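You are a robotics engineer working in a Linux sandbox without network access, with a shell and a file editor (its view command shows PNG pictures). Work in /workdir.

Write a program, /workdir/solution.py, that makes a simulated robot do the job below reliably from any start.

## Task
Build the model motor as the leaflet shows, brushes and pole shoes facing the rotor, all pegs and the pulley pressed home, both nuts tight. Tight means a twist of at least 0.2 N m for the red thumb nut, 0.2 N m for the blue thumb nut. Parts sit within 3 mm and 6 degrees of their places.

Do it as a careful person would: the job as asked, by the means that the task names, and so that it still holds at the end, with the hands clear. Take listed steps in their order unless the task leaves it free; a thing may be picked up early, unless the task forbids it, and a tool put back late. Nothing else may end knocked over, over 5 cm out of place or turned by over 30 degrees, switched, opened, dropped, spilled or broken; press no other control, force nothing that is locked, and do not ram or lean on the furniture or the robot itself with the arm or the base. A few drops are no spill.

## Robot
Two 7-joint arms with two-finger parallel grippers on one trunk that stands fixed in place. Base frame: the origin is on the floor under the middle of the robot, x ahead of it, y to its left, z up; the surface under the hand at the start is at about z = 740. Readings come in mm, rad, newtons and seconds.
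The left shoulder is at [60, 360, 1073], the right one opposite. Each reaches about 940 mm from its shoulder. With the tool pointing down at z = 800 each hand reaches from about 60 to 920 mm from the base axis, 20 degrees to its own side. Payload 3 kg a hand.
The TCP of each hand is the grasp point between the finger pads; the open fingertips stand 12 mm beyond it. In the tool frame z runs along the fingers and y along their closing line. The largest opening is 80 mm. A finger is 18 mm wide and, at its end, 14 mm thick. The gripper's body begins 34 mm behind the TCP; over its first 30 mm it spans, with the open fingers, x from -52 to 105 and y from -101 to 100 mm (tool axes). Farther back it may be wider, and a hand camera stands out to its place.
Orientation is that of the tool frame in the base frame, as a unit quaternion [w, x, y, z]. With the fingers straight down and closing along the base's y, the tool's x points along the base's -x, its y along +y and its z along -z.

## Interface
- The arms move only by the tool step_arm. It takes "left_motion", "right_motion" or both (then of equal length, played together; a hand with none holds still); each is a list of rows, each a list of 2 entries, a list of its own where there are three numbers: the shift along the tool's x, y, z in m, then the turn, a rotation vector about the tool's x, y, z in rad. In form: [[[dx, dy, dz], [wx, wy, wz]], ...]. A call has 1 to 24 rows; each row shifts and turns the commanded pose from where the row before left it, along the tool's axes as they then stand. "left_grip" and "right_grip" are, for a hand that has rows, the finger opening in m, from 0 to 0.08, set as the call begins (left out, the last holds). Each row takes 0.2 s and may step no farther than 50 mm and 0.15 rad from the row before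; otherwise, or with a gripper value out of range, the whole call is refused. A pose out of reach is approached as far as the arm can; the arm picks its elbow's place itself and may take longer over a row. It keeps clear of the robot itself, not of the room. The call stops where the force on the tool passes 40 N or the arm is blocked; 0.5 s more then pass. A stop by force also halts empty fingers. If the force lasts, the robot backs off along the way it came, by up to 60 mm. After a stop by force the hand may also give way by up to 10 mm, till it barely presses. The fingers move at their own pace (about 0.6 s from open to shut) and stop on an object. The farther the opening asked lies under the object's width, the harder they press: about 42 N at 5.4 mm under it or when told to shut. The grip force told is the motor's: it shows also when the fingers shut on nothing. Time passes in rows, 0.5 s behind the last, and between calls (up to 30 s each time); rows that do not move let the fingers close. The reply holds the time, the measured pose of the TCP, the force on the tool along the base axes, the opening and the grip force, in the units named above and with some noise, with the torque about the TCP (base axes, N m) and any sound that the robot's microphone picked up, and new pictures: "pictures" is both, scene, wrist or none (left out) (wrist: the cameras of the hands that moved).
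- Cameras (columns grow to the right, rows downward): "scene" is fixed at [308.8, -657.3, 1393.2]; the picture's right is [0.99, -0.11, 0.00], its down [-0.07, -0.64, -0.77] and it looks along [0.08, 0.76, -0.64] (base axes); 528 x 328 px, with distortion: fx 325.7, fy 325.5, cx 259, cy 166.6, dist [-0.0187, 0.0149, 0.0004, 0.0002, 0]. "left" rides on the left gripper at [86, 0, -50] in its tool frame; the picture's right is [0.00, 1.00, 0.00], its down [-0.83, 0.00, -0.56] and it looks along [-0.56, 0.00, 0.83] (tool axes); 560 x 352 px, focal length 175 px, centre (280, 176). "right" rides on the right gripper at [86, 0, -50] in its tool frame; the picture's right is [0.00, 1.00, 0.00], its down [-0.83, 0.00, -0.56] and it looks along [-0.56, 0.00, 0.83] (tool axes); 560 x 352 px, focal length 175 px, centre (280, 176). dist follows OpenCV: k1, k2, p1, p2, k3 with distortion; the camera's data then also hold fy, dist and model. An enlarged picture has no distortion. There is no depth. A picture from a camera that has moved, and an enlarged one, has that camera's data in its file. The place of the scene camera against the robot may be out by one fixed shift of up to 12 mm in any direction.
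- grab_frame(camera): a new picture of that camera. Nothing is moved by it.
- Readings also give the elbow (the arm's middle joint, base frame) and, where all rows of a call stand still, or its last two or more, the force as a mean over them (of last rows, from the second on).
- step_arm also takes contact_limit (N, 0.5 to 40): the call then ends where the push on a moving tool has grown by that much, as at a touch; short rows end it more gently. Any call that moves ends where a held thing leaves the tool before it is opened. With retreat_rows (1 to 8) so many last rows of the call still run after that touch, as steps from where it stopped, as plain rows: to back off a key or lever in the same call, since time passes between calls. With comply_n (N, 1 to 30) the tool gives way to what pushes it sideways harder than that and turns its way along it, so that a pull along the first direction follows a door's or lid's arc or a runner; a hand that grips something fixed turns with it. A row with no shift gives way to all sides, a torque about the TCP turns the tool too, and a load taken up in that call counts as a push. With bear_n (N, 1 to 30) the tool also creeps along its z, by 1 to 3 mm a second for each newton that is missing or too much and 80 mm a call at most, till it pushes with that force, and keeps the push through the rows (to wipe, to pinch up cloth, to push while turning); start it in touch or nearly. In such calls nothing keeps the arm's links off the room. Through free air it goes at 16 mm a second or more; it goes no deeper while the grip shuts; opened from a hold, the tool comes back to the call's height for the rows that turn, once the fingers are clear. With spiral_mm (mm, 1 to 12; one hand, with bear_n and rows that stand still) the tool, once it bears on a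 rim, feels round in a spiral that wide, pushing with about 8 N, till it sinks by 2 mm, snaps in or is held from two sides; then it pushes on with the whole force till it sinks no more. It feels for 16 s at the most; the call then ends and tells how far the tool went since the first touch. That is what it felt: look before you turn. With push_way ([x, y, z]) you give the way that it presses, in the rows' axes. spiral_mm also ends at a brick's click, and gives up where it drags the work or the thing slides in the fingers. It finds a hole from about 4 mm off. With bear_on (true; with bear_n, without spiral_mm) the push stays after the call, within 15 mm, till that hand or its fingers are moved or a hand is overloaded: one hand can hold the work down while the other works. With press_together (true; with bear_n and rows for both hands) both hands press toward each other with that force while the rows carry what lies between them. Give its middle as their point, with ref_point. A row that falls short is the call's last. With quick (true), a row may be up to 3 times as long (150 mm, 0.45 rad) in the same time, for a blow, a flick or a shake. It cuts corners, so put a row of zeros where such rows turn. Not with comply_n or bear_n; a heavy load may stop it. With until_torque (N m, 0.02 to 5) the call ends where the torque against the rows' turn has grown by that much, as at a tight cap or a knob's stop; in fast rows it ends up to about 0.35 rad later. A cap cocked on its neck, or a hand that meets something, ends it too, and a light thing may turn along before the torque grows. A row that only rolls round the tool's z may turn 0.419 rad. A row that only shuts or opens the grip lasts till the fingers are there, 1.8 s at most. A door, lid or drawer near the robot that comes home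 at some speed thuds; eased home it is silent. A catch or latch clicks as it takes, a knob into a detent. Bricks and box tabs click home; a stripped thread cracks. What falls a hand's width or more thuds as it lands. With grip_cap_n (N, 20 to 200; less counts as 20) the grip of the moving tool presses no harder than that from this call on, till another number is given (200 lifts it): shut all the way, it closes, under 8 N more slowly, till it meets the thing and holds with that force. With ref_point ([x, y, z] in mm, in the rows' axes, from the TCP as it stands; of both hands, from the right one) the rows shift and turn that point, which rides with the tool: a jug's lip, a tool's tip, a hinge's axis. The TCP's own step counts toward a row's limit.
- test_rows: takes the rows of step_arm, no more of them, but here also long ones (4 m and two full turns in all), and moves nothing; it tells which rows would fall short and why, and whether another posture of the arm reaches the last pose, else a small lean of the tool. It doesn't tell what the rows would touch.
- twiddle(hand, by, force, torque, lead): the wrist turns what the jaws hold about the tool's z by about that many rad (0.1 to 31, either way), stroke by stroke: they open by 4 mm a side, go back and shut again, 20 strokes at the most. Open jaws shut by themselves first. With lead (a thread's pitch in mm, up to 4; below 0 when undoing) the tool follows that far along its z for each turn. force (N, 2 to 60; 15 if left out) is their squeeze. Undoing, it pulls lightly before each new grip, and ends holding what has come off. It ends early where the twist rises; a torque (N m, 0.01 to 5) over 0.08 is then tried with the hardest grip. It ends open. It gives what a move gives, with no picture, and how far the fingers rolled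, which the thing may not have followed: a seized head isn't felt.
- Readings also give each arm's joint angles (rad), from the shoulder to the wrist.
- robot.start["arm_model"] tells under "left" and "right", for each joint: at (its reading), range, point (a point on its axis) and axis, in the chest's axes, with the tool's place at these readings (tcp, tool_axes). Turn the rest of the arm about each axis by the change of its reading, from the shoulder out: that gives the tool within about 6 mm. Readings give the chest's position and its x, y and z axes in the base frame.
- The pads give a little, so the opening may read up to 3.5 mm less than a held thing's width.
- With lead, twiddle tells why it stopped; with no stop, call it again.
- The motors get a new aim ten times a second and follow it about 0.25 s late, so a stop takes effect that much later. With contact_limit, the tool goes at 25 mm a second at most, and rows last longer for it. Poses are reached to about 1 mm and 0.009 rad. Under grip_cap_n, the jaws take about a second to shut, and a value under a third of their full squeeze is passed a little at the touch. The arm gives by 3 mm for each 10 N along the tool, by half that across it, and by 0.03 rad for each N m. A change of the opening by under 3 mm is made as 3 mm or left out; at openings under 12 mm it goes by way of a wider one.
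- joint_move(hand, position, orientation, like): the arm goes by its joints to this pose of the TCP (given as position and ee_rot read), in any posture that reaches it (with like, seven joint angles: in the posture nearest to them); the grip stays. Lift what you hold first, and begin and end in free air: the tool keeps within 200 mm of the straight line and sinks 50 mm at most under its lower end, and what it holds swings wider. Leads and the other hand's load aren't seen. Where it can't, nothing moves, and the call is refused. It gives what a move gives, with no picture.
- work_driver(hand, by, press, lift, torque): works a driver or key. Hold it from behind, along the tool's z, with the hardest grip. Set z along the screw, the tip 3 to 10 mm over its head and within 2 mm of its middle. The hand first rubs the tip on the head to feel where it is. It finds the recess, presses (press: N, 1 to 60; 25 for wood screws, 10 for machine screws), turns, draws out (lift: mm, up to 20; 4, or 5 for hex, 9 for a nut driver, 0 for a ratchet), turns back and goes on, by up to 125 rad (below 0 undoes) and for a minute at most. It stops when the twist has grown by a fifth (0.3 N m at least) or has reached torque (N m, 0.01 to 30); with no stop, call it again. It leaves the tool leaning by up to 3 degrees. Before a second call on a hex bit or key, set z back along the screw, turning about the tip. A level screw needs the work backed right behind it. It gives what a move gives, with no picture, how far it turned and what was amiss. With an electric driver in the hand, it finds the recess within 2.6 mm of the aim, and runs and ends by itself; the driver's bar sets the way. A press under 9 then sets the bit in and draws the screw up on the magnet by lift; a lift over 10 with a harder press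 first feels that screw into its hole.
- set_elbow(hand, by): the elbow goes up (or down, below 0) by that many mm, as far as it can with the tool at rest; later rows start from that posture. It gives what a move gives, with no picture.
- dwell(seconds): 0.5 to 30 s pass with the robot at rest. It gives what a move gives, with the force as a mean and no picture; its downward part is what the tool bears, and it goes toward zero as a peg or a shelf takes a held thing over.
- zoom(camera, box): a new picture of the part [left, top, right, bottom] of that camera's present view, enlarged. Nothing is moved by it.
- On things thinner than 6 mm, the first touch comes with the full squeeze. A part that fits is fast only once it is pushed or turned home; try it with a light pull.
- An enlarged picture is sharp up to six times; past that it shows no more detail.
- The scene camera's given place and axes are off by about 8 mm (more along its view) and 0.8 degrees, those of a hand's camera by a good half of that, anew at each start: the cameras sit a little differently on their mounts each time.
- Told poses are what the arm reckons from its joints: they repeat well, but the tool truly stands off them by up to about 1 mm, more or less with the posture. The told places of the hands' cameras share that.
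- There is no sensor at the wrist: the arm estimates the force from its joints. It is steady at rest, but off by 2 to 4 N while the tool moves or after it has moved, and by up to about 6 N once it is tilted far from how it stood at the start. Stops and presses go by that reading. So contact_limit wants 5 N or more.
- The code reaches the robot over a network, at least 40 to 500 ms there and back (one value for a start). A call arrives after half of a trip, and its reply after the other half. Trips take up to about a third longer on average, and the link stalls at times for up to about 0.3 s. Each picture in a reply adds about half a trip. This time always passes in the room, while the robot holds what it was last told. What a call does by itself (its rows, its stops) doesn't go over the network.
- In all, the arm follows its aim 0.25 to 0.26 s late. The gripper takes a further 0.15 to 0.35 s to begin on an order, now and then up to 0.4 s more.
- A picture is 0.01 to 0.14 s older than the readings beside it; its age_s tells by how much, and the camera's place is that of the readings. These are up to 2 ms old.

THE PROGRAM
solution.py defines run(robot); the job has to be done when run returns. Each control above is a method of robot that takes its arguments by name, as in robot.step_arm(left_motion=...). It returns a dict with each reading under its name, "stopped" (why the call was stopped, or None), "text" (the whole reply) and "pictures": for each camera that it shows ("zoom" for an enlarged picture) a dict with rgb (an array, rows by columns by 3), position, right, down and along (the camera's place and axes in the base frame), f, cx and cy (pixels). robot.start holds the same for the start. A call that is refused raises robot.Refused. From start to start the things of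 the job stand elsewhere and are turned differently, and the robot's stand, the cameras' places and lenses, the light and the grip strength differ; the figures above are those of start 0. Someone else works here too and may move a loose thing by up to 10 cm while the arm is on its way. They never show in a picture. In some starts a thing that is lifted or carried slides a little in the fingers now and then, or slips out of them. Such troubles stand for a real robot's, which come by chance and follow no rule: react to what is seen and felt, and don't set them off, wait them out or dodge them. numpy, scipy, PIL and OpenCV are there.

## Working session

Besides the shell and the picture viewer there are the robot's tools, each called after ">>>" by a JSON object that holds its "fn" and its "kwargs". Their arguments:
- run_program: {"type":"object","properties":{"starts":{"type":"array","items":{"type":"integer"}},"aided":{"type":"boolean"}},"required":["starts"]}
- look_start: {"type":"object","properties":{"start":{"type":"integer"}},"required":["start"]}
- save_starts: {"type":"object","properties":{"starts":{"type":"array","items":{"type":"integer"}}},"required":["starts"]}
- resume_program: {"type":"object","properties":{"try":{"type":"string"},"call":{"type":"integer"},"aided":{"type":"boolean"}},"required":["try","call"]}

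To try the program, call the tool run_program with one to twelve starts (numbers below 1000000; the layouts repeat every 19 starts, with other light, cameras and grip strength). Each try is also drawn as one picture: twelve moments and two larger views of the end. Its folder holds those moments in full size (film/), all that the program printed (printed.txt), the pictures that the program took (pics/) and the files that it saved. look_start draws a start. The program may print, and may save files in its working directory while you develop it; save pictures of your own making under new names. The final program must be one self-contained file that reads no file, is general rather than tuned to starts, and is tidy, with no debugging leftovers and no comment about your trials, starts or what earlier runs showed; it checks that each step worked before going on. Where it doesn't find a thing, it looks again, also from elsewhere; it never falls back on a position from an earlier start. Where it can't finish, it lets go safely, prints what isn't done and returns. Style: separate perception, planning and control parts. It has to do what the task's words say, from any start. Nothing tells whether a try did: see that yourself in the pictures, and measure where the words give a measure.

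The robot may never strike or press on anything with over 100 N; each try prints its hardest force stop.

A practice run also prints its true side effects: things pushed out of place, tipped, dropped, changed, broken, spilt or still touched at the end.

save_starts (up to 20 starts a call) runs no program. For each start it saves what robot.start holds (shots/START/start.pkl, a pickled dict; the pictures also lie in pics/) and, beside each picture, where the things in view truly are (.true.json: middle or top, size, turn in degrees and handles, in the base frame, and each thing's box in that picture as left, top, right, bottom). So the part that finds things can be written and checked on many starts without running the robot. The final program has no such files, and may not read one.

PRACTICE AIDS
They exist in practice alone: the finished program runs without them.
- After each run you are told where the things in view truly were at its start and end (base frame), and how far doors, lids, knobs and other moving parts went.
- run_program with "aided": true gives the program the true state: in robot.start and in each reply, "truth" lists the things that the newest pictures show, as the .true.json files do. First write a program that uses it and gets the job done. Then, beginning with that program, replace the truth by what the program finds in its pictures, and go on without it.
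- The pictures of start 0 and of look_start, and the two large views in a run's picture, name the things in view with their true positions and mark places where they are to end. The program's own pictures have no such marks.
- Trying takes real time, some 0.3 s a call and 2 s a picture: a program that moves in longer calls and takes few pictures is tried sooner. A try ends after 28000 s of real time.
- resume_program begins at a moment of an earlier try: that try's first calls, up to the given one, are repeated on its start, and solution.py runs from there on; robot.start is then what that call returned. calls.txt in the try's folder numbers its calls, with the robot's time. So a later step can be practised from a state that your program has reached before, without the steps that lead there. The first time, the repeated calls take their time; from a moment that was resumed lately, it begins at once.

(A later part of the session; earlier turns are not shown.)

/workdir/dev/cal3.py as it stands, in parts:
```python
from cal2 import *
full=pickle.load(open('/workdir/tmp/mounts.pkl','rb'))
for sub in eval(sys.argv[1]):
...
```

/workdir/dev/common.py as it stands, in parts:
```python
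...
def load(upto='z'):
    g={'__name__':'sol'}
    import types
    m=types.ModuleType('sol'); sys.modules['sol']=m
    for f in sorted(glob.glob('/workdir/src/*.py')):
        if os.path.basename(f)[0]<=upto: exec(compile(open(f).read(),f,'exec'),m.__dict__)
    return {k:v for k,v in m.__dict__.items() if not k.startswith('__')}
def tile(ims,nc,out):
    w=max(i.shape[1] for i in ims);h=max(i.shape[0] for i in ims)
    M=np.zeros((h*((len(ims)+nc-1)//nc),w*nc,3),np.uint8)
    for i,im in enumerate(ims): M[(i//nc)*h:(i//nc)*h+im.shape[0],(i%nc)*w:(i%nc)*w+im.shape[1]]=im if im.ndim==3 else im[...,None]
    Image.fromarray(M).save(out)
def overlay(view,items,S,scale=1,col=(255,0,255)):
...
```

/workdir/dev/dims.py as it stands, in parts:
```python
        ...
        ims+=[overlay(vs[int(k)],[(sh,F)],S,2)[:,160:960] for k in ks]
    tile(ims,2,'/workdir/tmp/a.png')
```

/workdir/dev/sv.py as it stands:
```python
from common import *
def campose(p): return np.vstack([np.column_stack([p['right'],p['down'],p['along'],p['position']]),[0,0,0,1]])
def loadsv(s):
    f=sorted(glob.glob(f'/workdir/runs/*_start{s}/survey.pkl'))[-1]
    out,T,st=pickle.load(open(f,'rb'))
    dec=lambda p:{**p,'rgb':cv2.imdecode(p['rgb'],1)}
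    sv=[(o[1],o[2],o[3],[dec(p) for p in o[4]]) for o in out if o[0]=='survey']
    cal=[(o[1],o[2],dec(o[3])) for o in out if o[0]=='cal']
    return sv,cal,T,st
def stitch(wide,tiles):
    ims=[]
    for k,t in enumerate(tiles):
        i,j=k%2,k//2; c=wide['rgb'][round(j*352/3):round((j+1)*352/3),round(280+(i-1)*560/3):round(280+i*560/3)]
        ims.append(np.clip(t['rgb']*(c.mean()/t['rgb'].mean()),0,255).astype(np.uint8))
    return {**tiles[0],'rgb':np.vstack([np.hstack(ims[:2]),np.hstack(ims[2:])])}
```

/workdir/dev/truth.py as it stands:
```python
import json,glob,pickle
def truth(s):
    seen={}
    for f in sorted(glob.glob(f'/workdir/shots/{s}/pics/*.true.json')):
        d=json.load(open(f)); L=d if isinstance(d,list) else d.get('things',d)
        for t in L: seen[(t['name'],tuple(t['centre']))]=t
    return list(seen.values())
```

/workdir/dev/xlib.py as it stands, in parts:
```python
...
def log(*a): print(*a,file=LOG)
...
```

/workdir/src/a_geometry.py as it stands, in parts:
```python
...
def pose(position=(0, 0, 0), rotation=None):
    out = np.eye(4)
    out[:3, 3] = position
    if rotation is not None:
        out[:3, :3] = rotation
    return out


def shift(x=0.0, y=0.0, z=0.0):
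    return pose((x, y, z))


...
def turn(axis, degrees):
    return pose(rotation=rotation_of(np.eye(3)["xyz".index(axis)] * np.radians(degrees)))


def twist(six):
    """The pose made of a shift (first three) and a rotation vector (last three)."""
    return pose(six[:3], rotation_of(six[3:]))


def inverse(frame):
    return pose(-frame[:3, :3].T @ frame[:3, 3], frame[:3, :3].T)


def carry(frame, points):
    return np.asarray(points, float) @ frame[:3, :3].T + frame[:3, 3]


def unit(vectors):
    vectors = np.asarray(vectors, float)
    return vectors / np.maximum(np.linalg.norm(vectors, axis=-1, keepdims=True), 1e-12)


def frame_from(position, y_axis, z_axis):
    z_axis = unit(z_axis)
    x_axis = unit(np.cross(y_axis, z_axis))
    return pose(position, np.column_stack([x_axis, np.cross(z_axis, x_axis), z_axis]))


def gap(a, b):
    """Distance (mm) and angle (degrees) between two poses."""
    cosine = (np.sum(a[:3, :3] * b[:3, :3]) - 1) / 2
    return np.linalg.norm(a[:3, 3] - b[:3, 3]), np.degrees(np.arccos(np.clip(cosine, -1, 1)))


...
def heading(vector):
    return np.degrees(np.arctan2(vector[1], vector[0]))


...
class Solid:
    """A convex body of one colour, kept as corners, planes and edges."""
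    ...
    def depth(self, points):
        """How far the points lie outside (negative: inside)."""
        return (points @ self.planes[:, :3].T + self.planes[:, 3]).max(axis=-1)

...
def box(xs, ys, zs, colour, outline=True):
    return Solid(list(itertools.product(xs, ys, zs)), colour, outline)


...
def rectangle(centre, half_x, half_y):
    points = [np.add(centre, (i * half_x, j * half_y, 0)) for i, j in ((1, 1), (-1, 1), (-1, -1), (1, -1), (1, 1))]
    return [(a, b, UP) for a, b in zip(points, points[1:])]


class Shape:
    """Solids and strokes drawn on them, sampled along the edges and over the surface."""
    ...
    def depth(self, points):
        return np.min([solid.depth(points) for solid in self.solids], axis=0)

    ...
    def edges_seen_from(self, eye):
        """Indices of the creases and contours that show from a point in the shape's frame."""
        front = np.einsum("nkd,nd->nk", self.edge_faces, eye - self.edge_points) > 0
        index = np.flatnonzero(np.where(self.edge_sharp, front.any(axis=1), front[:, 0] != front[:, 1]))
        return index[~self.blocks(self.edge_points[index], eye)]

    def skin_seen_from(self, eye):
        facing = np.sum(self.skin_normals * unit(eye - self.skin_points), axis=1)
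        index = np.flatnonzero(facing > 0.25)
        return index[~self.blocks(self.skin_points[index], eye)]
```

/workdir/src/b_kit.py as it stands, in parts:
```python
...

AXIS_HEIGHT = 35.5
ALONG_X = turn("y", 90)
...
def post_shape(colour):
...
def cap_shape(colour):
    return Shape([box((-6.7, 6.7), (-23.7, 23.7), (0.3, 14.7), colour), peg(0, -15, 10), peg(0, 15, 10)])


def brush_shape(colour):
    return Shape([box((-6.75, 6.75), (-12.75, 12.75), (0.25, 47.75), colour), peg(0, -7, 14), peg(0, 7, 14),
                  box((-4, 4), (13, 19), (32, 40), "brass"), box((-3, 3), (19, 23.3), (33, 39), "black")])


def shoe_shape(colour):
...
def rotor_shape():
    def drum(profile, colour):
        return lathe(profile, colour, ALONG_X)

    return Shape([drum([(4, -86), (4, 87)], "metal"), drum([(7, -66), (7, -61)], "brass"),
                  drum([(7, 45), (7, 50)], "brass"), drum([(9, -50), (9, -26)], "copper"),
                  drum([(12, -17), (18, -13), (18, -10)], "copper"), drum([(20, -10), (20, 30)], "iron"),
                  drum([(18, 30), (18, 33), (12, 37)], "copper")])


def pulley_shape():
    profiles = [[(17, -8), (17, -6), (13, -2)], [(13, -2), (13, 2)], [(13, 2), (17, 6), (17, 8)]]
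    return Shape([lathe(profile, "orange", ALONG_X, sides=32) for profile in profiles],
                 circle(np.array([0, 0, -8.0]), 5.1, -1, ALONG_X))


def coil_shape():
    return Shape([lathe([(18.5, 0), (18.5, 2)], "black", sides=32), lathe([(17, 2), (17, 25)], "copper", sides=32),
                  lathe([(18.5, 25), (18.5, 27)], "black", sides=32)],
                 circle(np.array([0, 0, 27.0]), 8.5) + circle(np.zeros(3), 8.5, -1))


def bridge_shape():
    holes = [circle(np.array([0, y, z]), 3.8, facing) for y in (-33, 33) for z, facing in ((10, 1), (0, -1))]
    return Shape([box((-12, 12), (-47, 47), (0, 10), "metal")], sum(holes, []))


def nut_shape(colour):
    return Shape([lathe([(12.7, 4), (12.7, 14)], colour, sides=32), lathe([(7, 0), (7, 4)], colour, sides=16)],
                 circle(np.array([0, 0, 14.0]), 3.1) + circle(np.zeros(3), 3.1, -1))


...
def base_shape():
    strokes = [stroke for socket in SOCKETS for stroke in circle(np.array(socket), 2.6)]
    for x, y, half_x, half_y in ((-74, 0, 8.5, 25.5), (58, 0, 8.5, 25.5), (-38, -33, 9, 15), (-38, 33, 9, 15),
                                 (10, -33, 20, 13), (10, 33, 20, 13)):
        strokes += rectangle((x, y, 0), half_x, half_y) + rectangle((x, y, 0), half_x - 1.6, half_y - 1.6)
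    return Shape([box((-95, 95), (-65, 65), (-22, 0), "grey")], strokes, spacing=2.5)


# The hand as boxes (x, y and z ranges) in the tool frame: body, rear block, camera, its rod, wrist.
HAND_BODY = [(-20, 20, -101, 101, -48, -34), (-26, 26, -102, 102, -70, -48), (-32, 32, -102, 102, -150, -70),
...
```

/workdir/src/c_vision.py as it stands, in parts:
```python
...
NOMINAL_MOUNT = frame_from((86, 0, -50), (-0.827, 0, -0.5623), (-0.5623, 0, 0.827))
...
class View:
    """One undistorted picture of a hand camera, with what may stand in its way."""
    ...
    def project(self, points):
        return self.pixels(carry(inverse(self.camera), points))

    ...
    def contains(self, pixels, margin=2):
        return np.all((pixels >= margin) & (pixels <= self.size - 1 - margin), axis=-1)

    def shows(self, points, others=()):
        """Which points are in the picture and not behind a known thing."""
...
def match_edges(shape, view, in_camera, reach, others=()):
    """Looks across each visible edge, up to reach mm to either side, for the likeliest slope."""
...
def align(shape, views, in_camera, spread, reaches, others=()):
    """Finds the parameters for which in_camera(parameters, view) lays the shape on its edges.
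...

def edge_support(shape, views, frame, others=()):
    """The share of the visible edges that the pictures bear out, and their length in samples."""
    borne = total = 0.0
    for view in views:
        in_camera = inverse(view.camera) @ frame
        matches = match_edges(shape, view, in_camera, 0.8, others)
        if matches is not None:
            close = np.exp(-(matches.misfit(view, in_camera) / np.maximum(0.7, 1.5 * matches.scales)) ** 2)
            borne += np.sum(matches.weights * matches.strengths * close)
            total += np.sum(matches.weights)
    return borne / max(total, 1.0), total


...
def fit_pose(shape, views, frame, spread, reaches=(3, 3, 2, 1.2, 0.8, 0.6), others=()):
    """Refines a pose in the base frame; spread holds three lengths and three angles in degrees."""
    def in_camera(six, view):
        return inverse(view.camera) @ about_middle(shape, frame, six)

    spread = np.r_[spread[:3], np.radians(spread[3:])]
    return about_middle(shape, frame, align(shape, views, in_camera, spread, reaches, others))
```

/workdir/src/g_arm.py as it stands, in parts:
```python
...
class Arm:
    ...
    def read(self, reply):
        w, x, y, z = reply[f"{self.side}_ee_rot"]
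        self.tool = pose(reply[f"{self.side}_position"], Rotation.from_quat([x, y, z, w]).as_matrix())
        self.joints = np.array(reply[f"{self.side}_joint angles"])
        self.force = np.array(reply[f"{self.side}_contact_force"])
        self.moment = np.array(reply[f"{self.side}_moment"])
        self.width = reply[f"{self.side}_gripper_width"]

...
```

```bash
cd /workdir && python3 - <<'E'
import re
s=open('src/b_kit.py').read()
s=s.replace('''    return Shape([drum([(4, -86), (4, 87)], "metal"), drum([(7, -66), (7, -61)], "brass"),
                  drum([(7, 45), (7, 50)], "brass"), drum([(9, -50), (9, -26)], "copper"),
                  drum([(12, -17), (18, -13), (18, -10)], "copper"), drum([(20, -10), (20, 30)], "iron"),
                  drum([(18, 30), (18, 33), (12, 37)], "copper")])''','''    return Shape([drum([(20, -10), (20, 30)], "iron"), drum([(3, -87), (4, -86), (4, 85), (3, 86)], "metal"),
                  drum([(7, -66), (7, -61)], "brass"), drum([(7, 45), (7, 50)], "brass"),
                  drum([(8.8, -50), (8.8, -26)], "copper"), drum([(12, -18), (18, -14), (18, -10)], "copper"),
                  drum([(18, 30), (18, 34), (12, 38)], "copper")])''')
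a=s.index('# The hand as boxes')
s=s[:a]+'''def holder_shape():
    return Shape([box((-56, 56), (-70, 70), (0, 20), "wood")], spacing=2.5)


def leaflet_shape():
    """The sloping stand, with the lines round its lowest row of pictures; x points to its back."""
    slope = turn("y", -60)
    strokes = [(carry(slope, a), carry(slope, b), slope[:3, 2]) for a, b, _ in
               sum((rectangle((56.8, y, 0), 43.5, 50.3) for y in (-151, -50.4, 50.4, 151)), [])]
    wedge = Solid([(x, y, z) for x, z in ((2, 0), (3, 5.2), (153, 265), (196, 0)) for y in (-210, 210)], "white", False)
    return Shape([wedge], strokes, spacing=4)


def rotor_rest_shape():
    """In the frame of the rotor that lies on it."""
    return Shape([box((-85, 90), (-22, 22), (-30, -24), "wood")]
                 + [box((x - 5, x + 5), (side * 4.5, side * 13.5), (-24, 3), "wood") for x in (-74, 58) for side in (-1, 1)],
                 spacing=2.5)


def pulley_rest_shape():
    """In the frame of the pulley that stands on it."""
    return Shape([box((-24, 24), (-24, 24), (-22, -12), "wood")], spacing=2.5)


X, Y, Z = np.eye(3)
HALF_TURN = [np.eye(4), turn("z", 180)]


def round_about(axis, step=15):
    return [turn(axis, degrees) for degrees in range(0, 360, step)]


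@dataclass(eq=False)
class Thing:
    """Something on the table, and where it is believed to be.

    rests: the ways it usually lies, as (its axis that points up, height of its lowest point).
    twins: the turns that leave it looking the same.
    """
    name: str
    shape: Shape
    rests: list
    twins: list
    frame: np.ndarray = None

    @property
    def body(self):
        return self.shape, self.frame

    @property
    def middle(self):
        return carry(self.frame, self.shape.middle)

    @property
    def corners(self):
        return carry(self.frame, self.shape.corners)


@dataclass(eq=False)
class Part(Thing):
    """A part of the motor.

    seat: its pose on the base. travel: how far it slides home along way, once it has entered.
    fit: "pressed", "loose" or "screwed". pinches: (point, closing axis, width) where jaws can hold it.
    """
    seat: np.ndarray = None
    travel: float = 0.0
    fit: str = "pressed"
    pinches: list = field(default_factory=list)
    way: np.ndarray = field(default_factory=lambda: -Z)
    mounted: bool = False


def motor_parts():
    """The parts in the order of the leaflet."""
    flat = [(X, 0), (-X, 0)]

    def post(colour, x):
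        pinches = [((0, 0, z), Y, 48) for z in (8, 15, 22, 29, 35)]
        pinches += [((0, y, z), X, 14) for y in (-15, 0, 15) for z in (9, 20)] + [((0, 15, 33), X, 14), ((0, -15, 33), X, 14)]
        return Part(f"{colour} post", post_shape(colour), flat[:1], HALF_TURN, None, shift(x), 14, "pressed", pinches)

    def cap(colour, x):
        pinches = [((0, 0, 7.5), Y, 47.5), ((0, 0, 7.5), Z, 14.5)] + [((0, y, 7.5), X, 13.5) for y in (-14, 0, 14)]
        return Part(f"{colour} cap", cap_shape(colour), flat[:1], HALF_TURN, None, shift(x, 0, 41), 10, "pressed", pinches)

    def brush(colour, side):
        pinches = [((0, 0, z), Y, 25.5) for z in (8, 14, 20)] + [((0, 0, z), X, 13.5) for z in (10, 25, 40)]
        seat = shift(-38, 33 * side) @ turn("z", 90 + 90 * side)
        return Part(f"{colour} brush holder", brush_shape(colour), flat, [np.eye(4)], None, seat, 14, "pressed", pinches)

    def shoe(colour, side):
        pinches = [((0, 0, z), X, 36) for z in (10, 22, 34, 46)] + [((0, 0, z), Y, 22) for z in (12, 26)]
        pinches += [((0, 0, 72), turn("z", degrees)[:3, 0], 15.8) for degrees in (0, 45, 90, 135)]
        rests = [(Y, 0), (unit([0, -1, 0.145]), 0)]
        seat = shift(10, 33 * side) @ turn("z", 90 + 90 * side)
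        return Part(f"{colour} pole shoe", shoe_shape(colour), rests, [np.eye(4)], None, seat, 14, "pressed", pinches)

    def coil(name, side):
        twins = [flip @ spin for flip in (np.eye(4), shift(z=27) @ turn("x", 180)) for spin in round_about("z")]
        pinches = [((0, 0, 13.5), Y, 37), ((0, 0, 13.5), Z, 27)]
        return Part(name, coil_shape(), [(Z, 0)], twins, None, shift(10, 33 * side, 56), 28, "loose", pinches)

    def nut(colour, side):
        return Part(f"{colour} nut", nut_shape(colour), [(Z, 0)], round_about("z"), None, shift(10, 33 * side, 94),
                    9, "screwed", [((0, 0, 9), Y, 25.5)])

    rotor = Part("rotor", rotor_shape(), [(Z, 10)], round_about("x"), None, shift(z=AXIS_HEIGHT), 10, "loose",
                 [((10, 0, 0), Y, 40)])
    pulley = Part("pulley", pulley_shape(), [(Z, 5)], round_about("x"), None, shift(82, 0, AXIS_HEIGHT), 12, "pressed",
                  [((0, 0, 0), Y, 34), ((0, 0, 5), X, 16)], -X)
    twins = [flip @ spin for flip in (np.eye(4), shift(z=10) @ turn("x", 180)) for spin in HALF_TURN]
    bridge = Part("bridge", bridge_shape(), [(Z, 0)], twins, None, shift(10, 0, 84), 19, "loose",
                  [((0, y, 5), X, 24) for y in (0, -14, 14, -28, 28, -40, 40)] + [((0, 0, 5), Z, 10)])
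    return [post("black", -74), post("white", 58), rotor, cap("black", -74), cap("white", 58), pulley,
            brush("yellow", -1), brush("green", 1), shoe("red", -1), shoe("blue", 1),
            coil("first coil", 1), coil("second coil", -1), bridge, nut("red", -1), nut("blue", 1)]


'''+s[a:]
s=s.replace('AXIS_HEIGHT = 35.5','TABLE = 740.0\nAXIS_HEIGHT = 35.5')
open('src/b_kit.py','w').write(s)
E
cat > src/d_search.py <<'E'


# ======================================================================================
# Perception: finding things in wide views of the table
# ======================================================================================

# Red against green, yellow against blue and log brightness against the white table: (means, spreads).
TONES = {
    "red": ((0.35, 0.19, -0.7), (0.10, 0.08, 0.7)), "orange": ((0.26, 0.30, -0.55), (0.07, 0.07, 0.6)),
    "yellow": ((0.06, 0.29, -0.25), (0.05, 0.08, 0.6)), "green": ((-0.23, 0.03, -0.7), (0.09, 0.07, 0.7)),
    "blue": ((-0.08, -0.26, -0.6), (0.06, 0.07, 0.7)), "black": ((0.0, -0.015, -1.35), (0.04, 0.045, 0.5)),
    "white": ((0.0, -0.01, 0.05), (0.035, 0.04, 0.4)), "metal": ((-0.01, -0.02, -0.3), (0.035, 0.045, 0.6)),
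    "grey": ((-0.01, -0.02, -0.25), (0.03, 0.035, 0.4)), "iron": ((0.02, 0.0, -0.65), (0.07, 0.07, 0.6)),
    "brass": ((0.08, 0.27, -0.5), (0.08, 0.11, 0.8)), "copper": ((0.22, 0.24, -0.8), (0.11, 0.10, 0.8)),
    "wood": ((0.07, 0.125, -0.38), (0.035, 0.04, 0.5)),
}
COLOURS = list(TONES)
SLANTS = 8


def sphere(count):
    """Directions spread evenly over the sphere."""
    z = 1 - (2 * np.arange(count) + 1) / count
    angles = np.arange(count) * np.pi * (3 - np.sqrt(5))
    return np.column_stack([np.sqrt(1 - z * z) * np.cos(angles), np.sqrt(1 - z * z) * np.sin(angles), z])


SIGHT_LINES = sphere(240)


def white_of(rgb):
    """The colour of the white table top in a picture that shows plenty of it."""
    pixels = rgb.reshape(-1, 3).astype(float)
    darkest = pixels.min(axis=1)
    low, high = np.percentile(darkest, [85, 97])
    return pixels[(darkest >= low) & (darkest <= high)].mean(axis=0)


class Panorama(View):
    """A wide view with half-sized maps of how well each pixel suits a colour or an edge's slant."""

    def __init__(self, picture, white, tool, mount, hiders=()):
        super().__init__(picture, tool, mount, hiders)
        red, green, blue = (self.smooth[::2, ::2] / white).astype(np.float32).transpose(2, 0, 1)
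        total = red + green + blue + 0.1
        tones = np.stack([(red - green) / total, ((red + green) / 2 - blue) / total, np.log(total / 3)], axis=-1)
        self.likeness = np.array([np.exp(-0.5 * np.sum(((tones - np.float32(mean)) / np.float32(spread)) ** 2, axis=-1))
                                  for mean, spread in TONES.values()])
        gx, gy = self.slopes
        xx, yy, xy = np.sum(gx * gx, axis=2), np.sum(gy * gy, axis=2), np.sum(gx * gy, axis=2)
        strength, slant = self.strength(np.sqrt(xx + yy) / 1.5), np.arctan2(2 * xy, xx - yy)
        self.edges = np.array([cv2.dilate(strength * np.exp(2.5 * (np.cos(slant - 2 * np.pi * k / SLANTS) - 1)),
                                          np.ones((2, 2)))[::2, ::2] for k in range(SLANTS)])
        self.widened = {}

    def near_edges(self, slack):
        """The edge maps, widened by slack pixels, and weakened where edges run all ways."""
        if slack not in self.widened:
            kernel = cv2.getStructuringElement(cv2.MORPH_ELLIPSE, (2 * slack - 1, 2 * slack - 1))
            maps = np.array([cv2.GaussianBlur(cv2.dilate(edges, kernel), (0, 0), 0.8 * slack) for edges in self.edges])
            self.widened[slack] = maps - 0.5 * maps.mean(axis=0)
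        return self.widened[slack]

    def promise(self, shape):
        """High where the shape's main colour and edges of several slants come together."""
        reach = min(shape.radius, 60) / 4
        colour = cv2.GaussianBlur(self.likeness[COLOURS.index(shape.solids[0].colour)], (0, 0), reach / 2)
        slants = np.array([cv2.GaussianBlur(edges, (0, 0), 1.5 * reach) for edges in self.edges])
        return colour * np.minimum(np.sqrt(np.max(slants[:SLANTS // 2] * slants[SLANTS // 2:], axis=0)), 0.05)


@functools.lru_cache(maxsize=None)
def looks_of(shape, sight_line):
    """A fixed number of edge and surface samples that show from one of the sight lines, about the middle."""
    eye = shape.middle + 400 * SIGHT_LINES[sight_line]
    edges, skin = shape.edges_seen_from(eye), shape.skin_seen_from(eye)
    edges = edges if len(edges) else np.arange(len(shape.edge_points))
    lengths = np.cumsum(shape.edge_weights[edges] * np.linalg.norm(
        np.cross(shape.edge_tangents[edges], SIGHT_LINES[sight_line]), axis=1))
    edges = edges[np.searchsorted(lengths, (np.arange(72) + 0.5) / 72 * lengths[-1])]
    skin = skin[np.linspace(0, len(skin) - 1, 32).astype(int)]
    return (shape.edge_points[edges] - shape.middle, shape.edge_tangents[edges], shape.skin_points[skin] - shape.middle,
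            np.array([COLOURS.index(colour) for colour in shape.skin_colours[skin]]))


def attitudes(thing, rests, step):
    """Rotations for all headings of the rests, without look-alikes, and the middle's height for each."""
    twins = np.array(thing.twins)[:, :3, :3]
    rotations, heights = np.empty((0, 3, 3)), []
    for up, lift in rests:
        upright = frame_from((0, 0, 0), Y if abs(up @ Y) < 0.9 else X, up)[:3, :3].T
        height = TABLE + lift - np.min((thing.shape.corners - thing.shape.middle) @ up)
        for degrees in np.arange(0, 360, step):
            rotation = turn("z", degrees)[:3, :3] @ upright
            traces = rotations.reshape(-1, 9) @ (rotation @ twins).reshape(-1, 9).T
            if np.all(traces < 1 + 2 * np.cos(np.radians(0.8 * step))):
                rotations = np.vstack([rotations, rotation[None]])
                heights.append(height)
    return rotations, np.array(heights)


def scan(shape, view, spots, rotations, heights, slack):
    """Scores the shape in every attitude at neighbouring spots; returns the best (score, pose) pairs."""
    eye, axes = view.camera[:3, 3], view.camera[:3, :3]
    sight = np.argmax((unit(eye - spots.mean(axis=0)) @ rotations) @ SIGHT_LINES.T, axis=1)
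    edges, tangents, skin, colours = (np.array(rows) for rows in zip(*(looks_of(shape, k) for k in sight)))
    edges, tangents, skin = (np.float32(rows @ rotations.transpose(0, 2, 1) @ axes) for rows in (edges, tangents, skin))
    offsets = (spots - eye)[None] * ((heights[:, None] - eye[2]) / (spots[:, 2] - eye[2]))[..., None]
    middles = np.float32(offsets @ axes)
    typical = edges + middles.mean(axis=1)[:, None]
    along = view.pixels(typical + tangents) - view.pixels(typical)
    slants = np.rint(np.arctan2(along[..., 0], -along[..., 1]) / np.pi * SLANTS).astype(int) % SLANTS

    def look_up(maps, layers, points):
        scale = view.focal / 2 / np.maximum(points[..., 2], 1)
        column, row = (np.clip(points[..., k] * scale + (view.centre[k] / 2 + 0.5), 0, maps.shape[2 - k] - 1)
                       .astype(np.int32) for k in (0, 1))
        return maps[layers, row, column].mean(axis=-1)

    def score(attitude, spot, stride):
        middle = middles[attitude, spot][:, None]
        return (look_up(view.near_edges(slack), slants[attitude, ::stride], middle + edges[attitude, ::stride])
                * (0.2 + look_up(view.likeness, colours[attitude, ::stride], middle + skin[attitude, ::stride])))

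    attitude, spot = np.indices(middles.shape[:2]).reshape(2, -1)
    for stride, keep in ((5, len(spot) // 25 + 100), (1, 30)):
        scores = score(attitude, spot, stride)
        best = np.argsort(-scores)[:keep]
        attitude, spot, scores = attitude[best], spot[best], scores[best]
    return [(value, pose(eye + offsets[a, s], rotations[a]) @ pose(-shape.middle))
            for value, a, s in zip(scores, attitude, spot)]


def likely_spots(shape, views, area, others, step, count):
    """Spots of the area where the shape might lie, each with the view that looks most steeply on it."""
    xs, ys = (np.arange(low, high, step) for low, high in area)
    spots = np.stack([*np.meshgrid(xs, ys), np.full((len(ys), len(xs)), TABLE + 10)], axis=-1).reshape(-1, 3)
    steepness, promise = np.zeros((2, len(views), len(spots)))
    for k, view in enumerate(views):
        pixels = view.project(spots)
        whole = view.contains(pixels, min(shape.radius, 60) * view.focal / (view.camera[2, 3] - TABLE))
        steepness[k] = unit(view.camera[:3, 3] - spots)[:, 2] * (0.5 * view.contains(pixels) + whole)
        inside = np.flatnonzero(steepness[k] > 0)
        promise[k, inside] = view.promise(shape)[tuple((pixels[inside, ::-1] / 2).astype(int).T)]
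    chosen, promise = steepness.argmax(axis=0), promise[steepness.argmax(axis=0), np.arange(len(spots))]
    order = np.argsort(-promise)[:4 * count]
    order = order[promise[order] > 0.1 * promise.max()]
    spots, chosen = spots[order], chosen[order]
    free = np.ones(len(spots), bool)
    for other, frame in others:
        if other.solids[0].colour not in ("wood", "grey"):
            free &= other.depth(carry(inverse(frame), spots)) > -1
    return spots[free][:count], chosen[free][:count]


def same_pose(thing, a, b, distance, degrees):
    return any(gap(a @ twin @ pose(thing.shape.middle), b @ pose(thing.shape.middle)) < (distance,) and
               gap(a @ twin, b)[1] < degrees for twin in thing.twins)


def guesses(thing, views, area, others, any_way_up=False, count=6):
    """The best distinct coarse poses of a thing, each with the view that gave it."""
    shape = thing.shape
    slack = int(np.clip(shape.radius / 28, 1, 4)) + any_way_up
    step = np.clip(np.degrees(4.5 * slack / shape.radius), 4, 20)
    rests = [(up, 0) for up in sphere(int(40000 / max(step, 15) ** 2))] if any_way_up else thing.rests
    rotations, heights = attitudes(thing, rests, max(step, 15) if any_way_up else step)
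    spots, chosen = likely_spots(shape, views, area, others, 1.0 + 2 * slack, min(4000, 1200000 // len(rotations)))
    cells = np.column_stack([chosen, spots[:, :2] // 60])
    found = []
    for cell in np.unique(cells, axis=0):
        view = views[int(cell[0])]
        found += [(*pair, view) for pair in scan(shape, view, spots[np.all(cells == cell, axis=1)], rotations, heights, slack)]
    found.sort(key=lambda entry: -entry[0])
    kept = []
    for value, frame, view in found:
        if len(kept) < count and value > 0.55 * found[0][0] and not any(
                same_pose(thing, frame, other, 8 * slack, 30) for other, _ in kept):
            kept.append((frame, view))
    return kept


def colour_support(shape, views, frame, others):
    """The mean likeness of the shape's visible surface to its colours."""
    values = [np.zeros(1)]
    for view in views:
        index = shape.skin_seen_from(carry(inverse(frame), view.camera[:3, 3]))[::3]
        points = carry(frame, shape.skin_points[index])
        shown = view.shows(points, others)
        columns, rows = (view.project(points[shown]) / 2).astype(int).T
        layers = [COLOURS.index(colour) for colour in shape.skin_colours[index[shown]]]
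        values.append(view.likeness[np.array(layers, int), rows, columns])
    return np.concatenate(values).mean()


def overlap(shape, frame, others):
    """How deep the shape reaches into the table or into other things."""
    points = carry(frame, shape.cloud[::4])
    deepest = TABLE - points[:, 2].min()
    for other, place in others:
        if np.linalg.norm(carry(place, other.middle) - carry(frame, shape.middle)) < other.radius + shape.radius:
            deepest = max(deepest, -other.depth(carry(inverse(place), points)).min())
    return deepest


def sharpen(thing, frame, view, views, others):
    """Fits a coarse pose to all views, both as it lies and free to tilt and rise; returns (belief, pose)."""
    shape, middle = thing.shape, carry(frame, thing.shape.middle)
    views = [v for v in views if v is view or (v.contains(v.project(middle), 20)
                                               and unit(v.camera[:3, 3] - middle)[2] > 0.65)]
    reach = 3 + shape.radius / 20
    lying = fit_pose(shape, [view], frame, (reach, reach, 0.1, 0.1, 0.1, 6), (reach, reach, 2, 1.2), others)
    lying = fit_pose(shape, views, lying, (3, 3, 0.1, 0.1, 0.1, 2), (3, 2, 1.5), others)
    poses = [(0.04, lying)]
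    if isinstance(thing, Part):
        free = fit_pose(shape, [view], frame, (3, 3, 2, 12, 12, 6), (5, 4, 3, 2, 1.2), others)
        ray = unit(view.camera[:3, 3] - middle)
        risen = [pose(ray * step) @ free for step in range(-4, 32, 4)]
        free = max(risen, key=lambda place: edge_support(shape, views, place, others, 2.0)[0])
        poses.append((0.0, fit_pose(shape, views, free, (3, 3, 4, 8, 8, 4), (3, 3, 2, 1.5, 1.2), others)))

    def belief(place):
        support, length = edge_support(shape, views, place, others, 1.2)
        sound = np.clip(2 - overlap(shape, place, others) / 4, 0, 1) * min(length / (1.5 * min(shape.radius, 50)), 1)
        return support * min(colour_support(shape, views, place, others) / 0.5, 1) * sound

    return max(((bonus + belief(place), place) for bonus, place in poses), key=lambda pair: pair[0])


def find(thing, views, area, others):
    """The likeliest pose of a thing within an area ((x from, to), (y from, to)), as (belief, pose)."""
    best = (0.0, None)
    for any_way_up in (False, True) if isinstance(thing, Part) else (False,):
        for frame, view in guesses(thing, views, area, others, any_way_up):
            best = max(best, sharpen(thing, frame, view, views, others), key=lambda pair: pair[0])
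        if best[0] > SURE:
            break
    return best


SURE = 0.6
E
python3 - <<'E'
s=open('/workdir/src/c_vision.py').read()
s=s.replace('''def edge_support(shape, views, frame, others=()):''','''def edge_support(shape, views, frame, others=(), tolerance=0.7):''')
s=s.replace('''matches = match_edges(shape, view, in_camera, 0.8, others)''','''matches = match_edges(shape, view, in_camera, 1.2 * tolerance, others)''')
s=s.replace('np.maximum(0.7, 1.5 * matches.scales)','np.maximum(tolerance, 1.5 * matches.scales)')
open('/workdir/src/c_vision.py','w').write(s)
s=open('/workdir/src/d_search.py').read()
s=s.replace('''    return any(gap(a @ twin @ pose(thing.shape.middle), b @ pose(thing.shape.middle)) < (distance,) and
               gap(a @ twin, b)[1] < degrees for twin in thing.twins)''','''    return (np.linalg.norm(carry(a, thing.shape.middle) - carry(b, thing.shape.middle)) < distance
            and any(gap(a @ twin, b)[1] < degrees for twin in thing.twins))''')
open('/workdir/src/d_search.py','w').write(s)
E
cat > dev/det.py <<'E'
from sv import *
S=load('d');globals().update(S)
from truth import truth
NAMES={'post':'bearing post','cap':'bearing cap','nut':'thumb nut'}
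def tname(n):
    if 'coil' in n: return 'field coil'
    w=n.split(); 
    return {'rotor':'motor rotor','pulley':'orange pulley','bridge':'steel bridge','base':'motor base','holder':'motor parts holder'}.get(n) or (w[0]+' '+NAMES[w[1]] if w[1:] and w[1] in NAMES else n)
AREA=((200,860),(-700,700))
def run(s):
    sv,cal,T,st=loadsv(s); t0=time.time()
    vs=[Panorama(stitch(w,t),white_of(w['rgb']),tool,NOMINAL_MOUNT) for side,tool,w,t in sv]; print('views',round(time.time()-t0,1))
    base=Thing('base',base_shape(),[(Z,0)],[np.eye(4)]); t0=time.time()
    b,base.frame=find(base,vs,AREA,[]); print('base',round(b,2),base.middle,heading(base.frame[:3,0]),round(time.time()-t0,1))
    for h in('left','right'):
        views=[View(p,tool,NOMINAL_MOUNT) for hh,tool,p in cal if hh==h]+[v for v,x in zip(vs,sv) if x[0]==h and v.contains(v.project(base.middle),20)]
        B=base.frame
        def inc(x,v): return inverse(v.tool@NOMINAL_MOUNT@twist(x[:6]))@B@twist(np.r_[x[6:9],0,0,x[9]])
        x=align(base.shape,views,inc,[5,5,8,.01,.01,.01,8,8,1,.02],[12,12,8,8,5,5,3,3,2,1,.8,.6,.6])
        for v,xx in zip(vs,sv):
            if xx[0]==h: v.camera=v.tool@NOMINAL_MOUNT@twist(x[:6])
        Bn=B@twist(np.r_[x[6:9],0,0,x[9]]); print(h,x[:3],Bn[:3,3])
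    base.frame=Bn; found=[base]
    P=motor_parts(); P.sort(key=lambda p:-p.shape.radius)
    things=[Thing('leaflet',leaflet_shape(),[(Z,0)],[np.eye(4)])]+[Thing('holder',holder_shape(),[(Z,0)],HALF_TURN) for k in (0,1)]+P
    for th in things:
        t0=time.time(); b,F=find(th,vs,AREA,[f.body for f in found]); 
        if F is None: print(th.name,'none'); continue
        th.frame=F; found.append(th)
        tt=[t for t in T+truth(s) if t['name']==tname(th.name)]
        e=min((th.middle-t['centre'] for t in tt),key=np.linalg.norm,default=th.middle)
        print(f'{th.name:20s} {b:.2f}',np.round(e,1),'up',F[2,:3],round(time.time()-t0,1))
    pickle.dump([(t.name,t.frame) for t in found],open(f'/workdir/tmp/world{s}.pkl','wb'))
    return vs,found
if __name__=='__main__':
    for s in sys.argv[1:]: run(int(s))
E
cd dev; python3 det.py 14
```

```text
views 1.8
base 0.46 [ 502.02 -102.88  750.85] -90.17199631256257 1.5
left [-1.05  0.95  1.65] [ 499.97 -100.06  761.87]
right [ 3.19 -3.03 -5.3 ] [499.72 -99.7  762.15]
leaflet              0.42 [ 776.2 -161.7  872.5] up [ 0. -0.  1.] 1.3
holder               0.92 [-0.1  0.3 -0. ] up [-0. -0.  1.] 0.7
holder               0.92 [-0.1  0.3 -0. ] up [-0. -0.  1.] 0.6
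rotor                0.35 [335.4 747.1  -1.1] up [ 0.29 -0.19  0.94] 4.8
red pole shoe        0.79 [ 0.3 -0.3 -0.1] up [-0.  1. -0.] 1.6
blue pole shoe       0.69 [0.  0.  0.5] up [-0.   -0.99  0.14] 1.9
bridge               0.53 [209.3 438.4   0.2] up [ 0.38 -0.01  0.92] 3.7
black post           0.71 [ 0.1 -0.2 -0.1] up [ 1. -0. -0.] 1.0
white post           0.64 [ 160.5 -328.2   13.7] up [-0.23  0.06 -0.97] 4.7
yellow brush holder  0.79 [ 0.4 -0.2 -0.3] up [1. 0. 0.] 1.2
green brush holder   0.76 [-0.3 -0.5 -0.3] up [-1.  0.  0.] 0.8
black cap            0.73 [-0.2 -0.2  0.9] up [ 1.   -0.04 -0.01] 1.0
white cap            0.91 [ 0.1 -0.  -0.3] up [ 1. -0.  0.] 1.2
first coil           0.83 [0.4 0.8 0.5] up [-0. -0.  1.] 0.6
second coil          0.78 [-0.  -0.5  0.6] up [ 0. -0.  1.] 2.6
pulley               0.70 [-0.  -0.1  0.1] up [ 0. -0.  1.] 1.0
red nut              0.90 [0.7 0.6 0. ] up [0. 0. 1.] 0.3
blue nut             0.86 [ 0.6  0.8 -0. ] up [0. 0. 1.] 0.4
```

```bash
cd /workdir/dev; cat > dbg.py <<'E'
from det import *
import det
s=int(sys.argv[1]); 
import io,contextlib
sv,cal,T,st=loadsv(s)
vs=[Panorama(stitch(w,t),white_of(w['rgb']),tool,NOMINAL_MOUNT) for side,tool,w,t in sv]
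M=pickle.load(open('/workdir/tmp/mounts.pkl','rb'))
for v,x in zip(vs,sv): v.camera=v.tool@M[s,x[0]]
W=pickle.load(open(f'/workdir/tmp/world{s}.pkl','rb'))
others=[(base_shape(),W[0][1]),(leaflet_shape(),W[1][1]),(holder_shape(),W[2][1]),(holder_shape(),W[3][1])]
ims=[]
for n in sys.argv[2:]:
    th=[p for p in motor_parts() if p.name==n][0]; c=[t['centre'] for t in T if t['name']==tname(n)][0]
    sp,ch=likely_spots(th.shape,vs,AREA,others,3,4000); d=np.linalg.norm((sp-c)[:,:2],axis=1); print(n,len(sp),'nearest',d.min(),np.flatnonzero(d<8)[:3])
    for aw in (False,True):
        for k,(F,v) in enumerate(guesses(th,vs,AREA,others,aw)):
            b,F2=sharpen(th,F,v,vs,others); 
            print(aw,carry(F,th.shape.middle)-c,carry(F2,th.shape.middle)-c,F2[2,:3],round(b,2),np.array(edge_support(th.shape,[v],F2,others,1.2)),round(colour_support(th.shape,[v],F2,others),2))
            if k<2:
                u,q=(v.project(carry(F2,th.shape.middle))*1.5).astype(int); im=np.pad(overlay(v,[(th.shape,F2)],S,1.5),((110,110),(150,150),(0,0))); ims.append(im[q:q+220,u:u+300])
tile(ims,4,'/workdir/tmp/a.png')
E
python3 dbg.py 14 rotor bridge "white post"
```

```text
rotor 4000 nearest 123.00406497347964 []
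False [  96.47 -521.07    0.  ] [  96.77 -521.81    0.  ] [0. 0. 1.] 0.3 [  0.31 448.2 ] 0.51
False [340.95 762.27   0.  ] [338.52 760.26  -0.  ] [ 0. -0.  1.] 0.27 [  0.26 438.11] 0.45
False [ 116.35 -514.44    0.  ] [ 115.73 -515.72   -0.  ] [-0. -0.  1.] 0.25 [  0.24 443.45] 0.48
False [360.81 715.93   0.  ] [362.52 714.71   0.  ] [0. 0. 1.] 0.23 [  0.19 437.93] 0.51
False [149.72 629.9    0.  ] [148.87 627.29   0.  ] [-0. -0.  1.] 0.16 [  0.15 435.11] 0.55
False [340.95 755.65   0.  ] [342.64 753.85   0.  ] [0. 0. 1.] 0.3 [  0.27 436.87] 0.48
True [343.22 766.98   9.25] [341.17 766.29   9.25] [-0.42  0.17  0.89] 0.33 [  0.29 442.46] 0.5
True [336.38 746.7   -1.15] [335.52 747.42  -1.14] [ 0.29 -0.19  0.94] 0.35 [  0.31 432.41] 0.53
True [ 103.04 -525.77   -6.22] [ 103.02 -526.24   -6.22] [-0.14  0.12  0.98] 0.29 [  0.26 454.1 ] 0.53
True [185.78 733.84   9.25] [185.15 731.72   9.25] [-0.42  0.17  0.89] 0.21 [  0.22 457.47] 0.54
True [ 113.54 -509.54   29.7 ] [ 111.32 -509.21   29.7 ] [ 0.66 -0.5   0.55] 0.26 [  0.27 363.5 ] 0.44
True [ 120.93 -518.34   -9.1 ] [ 117.51 -513.08    6.05] [0.19 0.01 0.98] 0.24 [  0.25 450.64] 0.47
bridge 4000 nearest 162.64070831129578 []
False [  35.75 -387.27    0.  ] [  35.75 -387.27    0.  ] [0. 0. 1.] 0.04 [0. 0.] 0.0
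False [208.92 437.24   0.  ] [209.27 438.73   0.3 ] [ 0.38 -0.01  0.92] 0.51 [  0.56 253.59] 0.97
False [ 102.61 -356.87    0.  ] [ 101.48 -357.76   -0.01] [-0. -0.  1.] 0.04 [0.96 7.46] 0.0
False [   2.31 -356.87    0.  ] [   2.5  -355.54    0.  ] [ 0. -0.  1.] 0.04 [0. 0.] 0.0
False [ 102.61 -344.71    0.  ] [ 101.74 -344.64    0.  ] [ 0. -0.  1.] 0.04 [0. 0.] 0.0
False [221.08 437.24   0.  ] [220.7  438.76   0.3 ] [ 0.39 -0.    0.92] 0.5 [  0.5  253.56] 0.97
True [  45.53 -242.87   42.63] [  42.72 -248.44   56.56] [-0.24  0.9   0.36] 0.05 [ 0.76 54.14] 0.8
True [  54.53 -256.36   42.63] [  50.1  -262.32   60.87] [-0.23  0.91  0.34] 0.29 [ 0.63 87.24] 0.87
True [172.71 428.25  42.13] [175.77 417.49  64.06] [-0.48 -0.87 -0.13] 0.31 [ 0.48 56.56] 0.86
True [169.38 469.89  15.92] [168.83 471.63  15.92] [0.97 0.18 0.14] 0.38 [  0.49 152.7 ] 0.96
True [237.93 435.53   6.04] [238.83 436.29   6.28] [-0.38 -0.02  0.92] 0.55 [  0.55 253.09] 0.96
True [236.78 427.23  24.44] [235.45 428.65  24.57] [ 0.39 -0.25  0.89] 0.56 [  0.56 270.74] 0.98
white post 4000 nearest 1.4142135623730951 [ 535 1002 1253]
False [ 2.5 -2.5 -9. ] [ 1.87 -2.59 -9.01] [ 1. -0. -0.] 0.27 [  0.34 292.49] 0.79
False [136.68 760.52  -9.  ] [137.45 758.06  -4.64] [ 1.   -0.06 -0.02] 0.32 [  0.31 387.75] 0.81
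False [136.68 751.44  -9.  ] [138.1  750.13  -6.01] [ 1.   -0.07 -0.03] 0.28 [  0.23 338.57] 0.77
False [136.68 784.71  -9.  ] [136.88 784.12  -3.85] [ 1.   -0.   -0.01] 0.32 [  0.28 398.02] 0.78
False [233.47 748.42  -9.  ] [233.63 750.88  -9.01] [ 1.  0. -0.] 0.28 [  0.33 387.52] 0.74
False [136.68 772.61  -9.  ] [136.89 769.05  -3.93] [ 1.   -0.   -0.01] 0.3 [  0.23 391.19] 0.79
True [155.54 781.53  20.13] [157.06 779.67  15.86] [-0.01  0.84 -0.55] 0.57 [  0.57 269.19] 0.87
True [  36.45 -326.7    21.11] [  36.41 -326.86   20.84] [-0.21  0.73 -0.65] 0.42 [  0.42 196.03] 0.93
True [-174.66 -470.28   13.67] [-175.16 -466.11   13.66] [-0.23  0.06 -0.97] 0.5 [  0.46 327.73] 0.93
True [ 159.55 -328.15   13.67] [ 160.61 -328.16   13.66] [-0.23  0.06 -0.97] 0.64 [  0.6  262.02] 0.93
True [-174.66 -451.33   13.67] [-174.28 -451.36   13.58] [-0.29  0.01 -0.96] 0.63 [  0.63 325.26] 0.92
True [-182.07 -382.9    19.57] [-180.45 -383.12   19.46] [-0.34  0.79 -0.51] 0.62 [  0.62 314.9 ] 0.88
```

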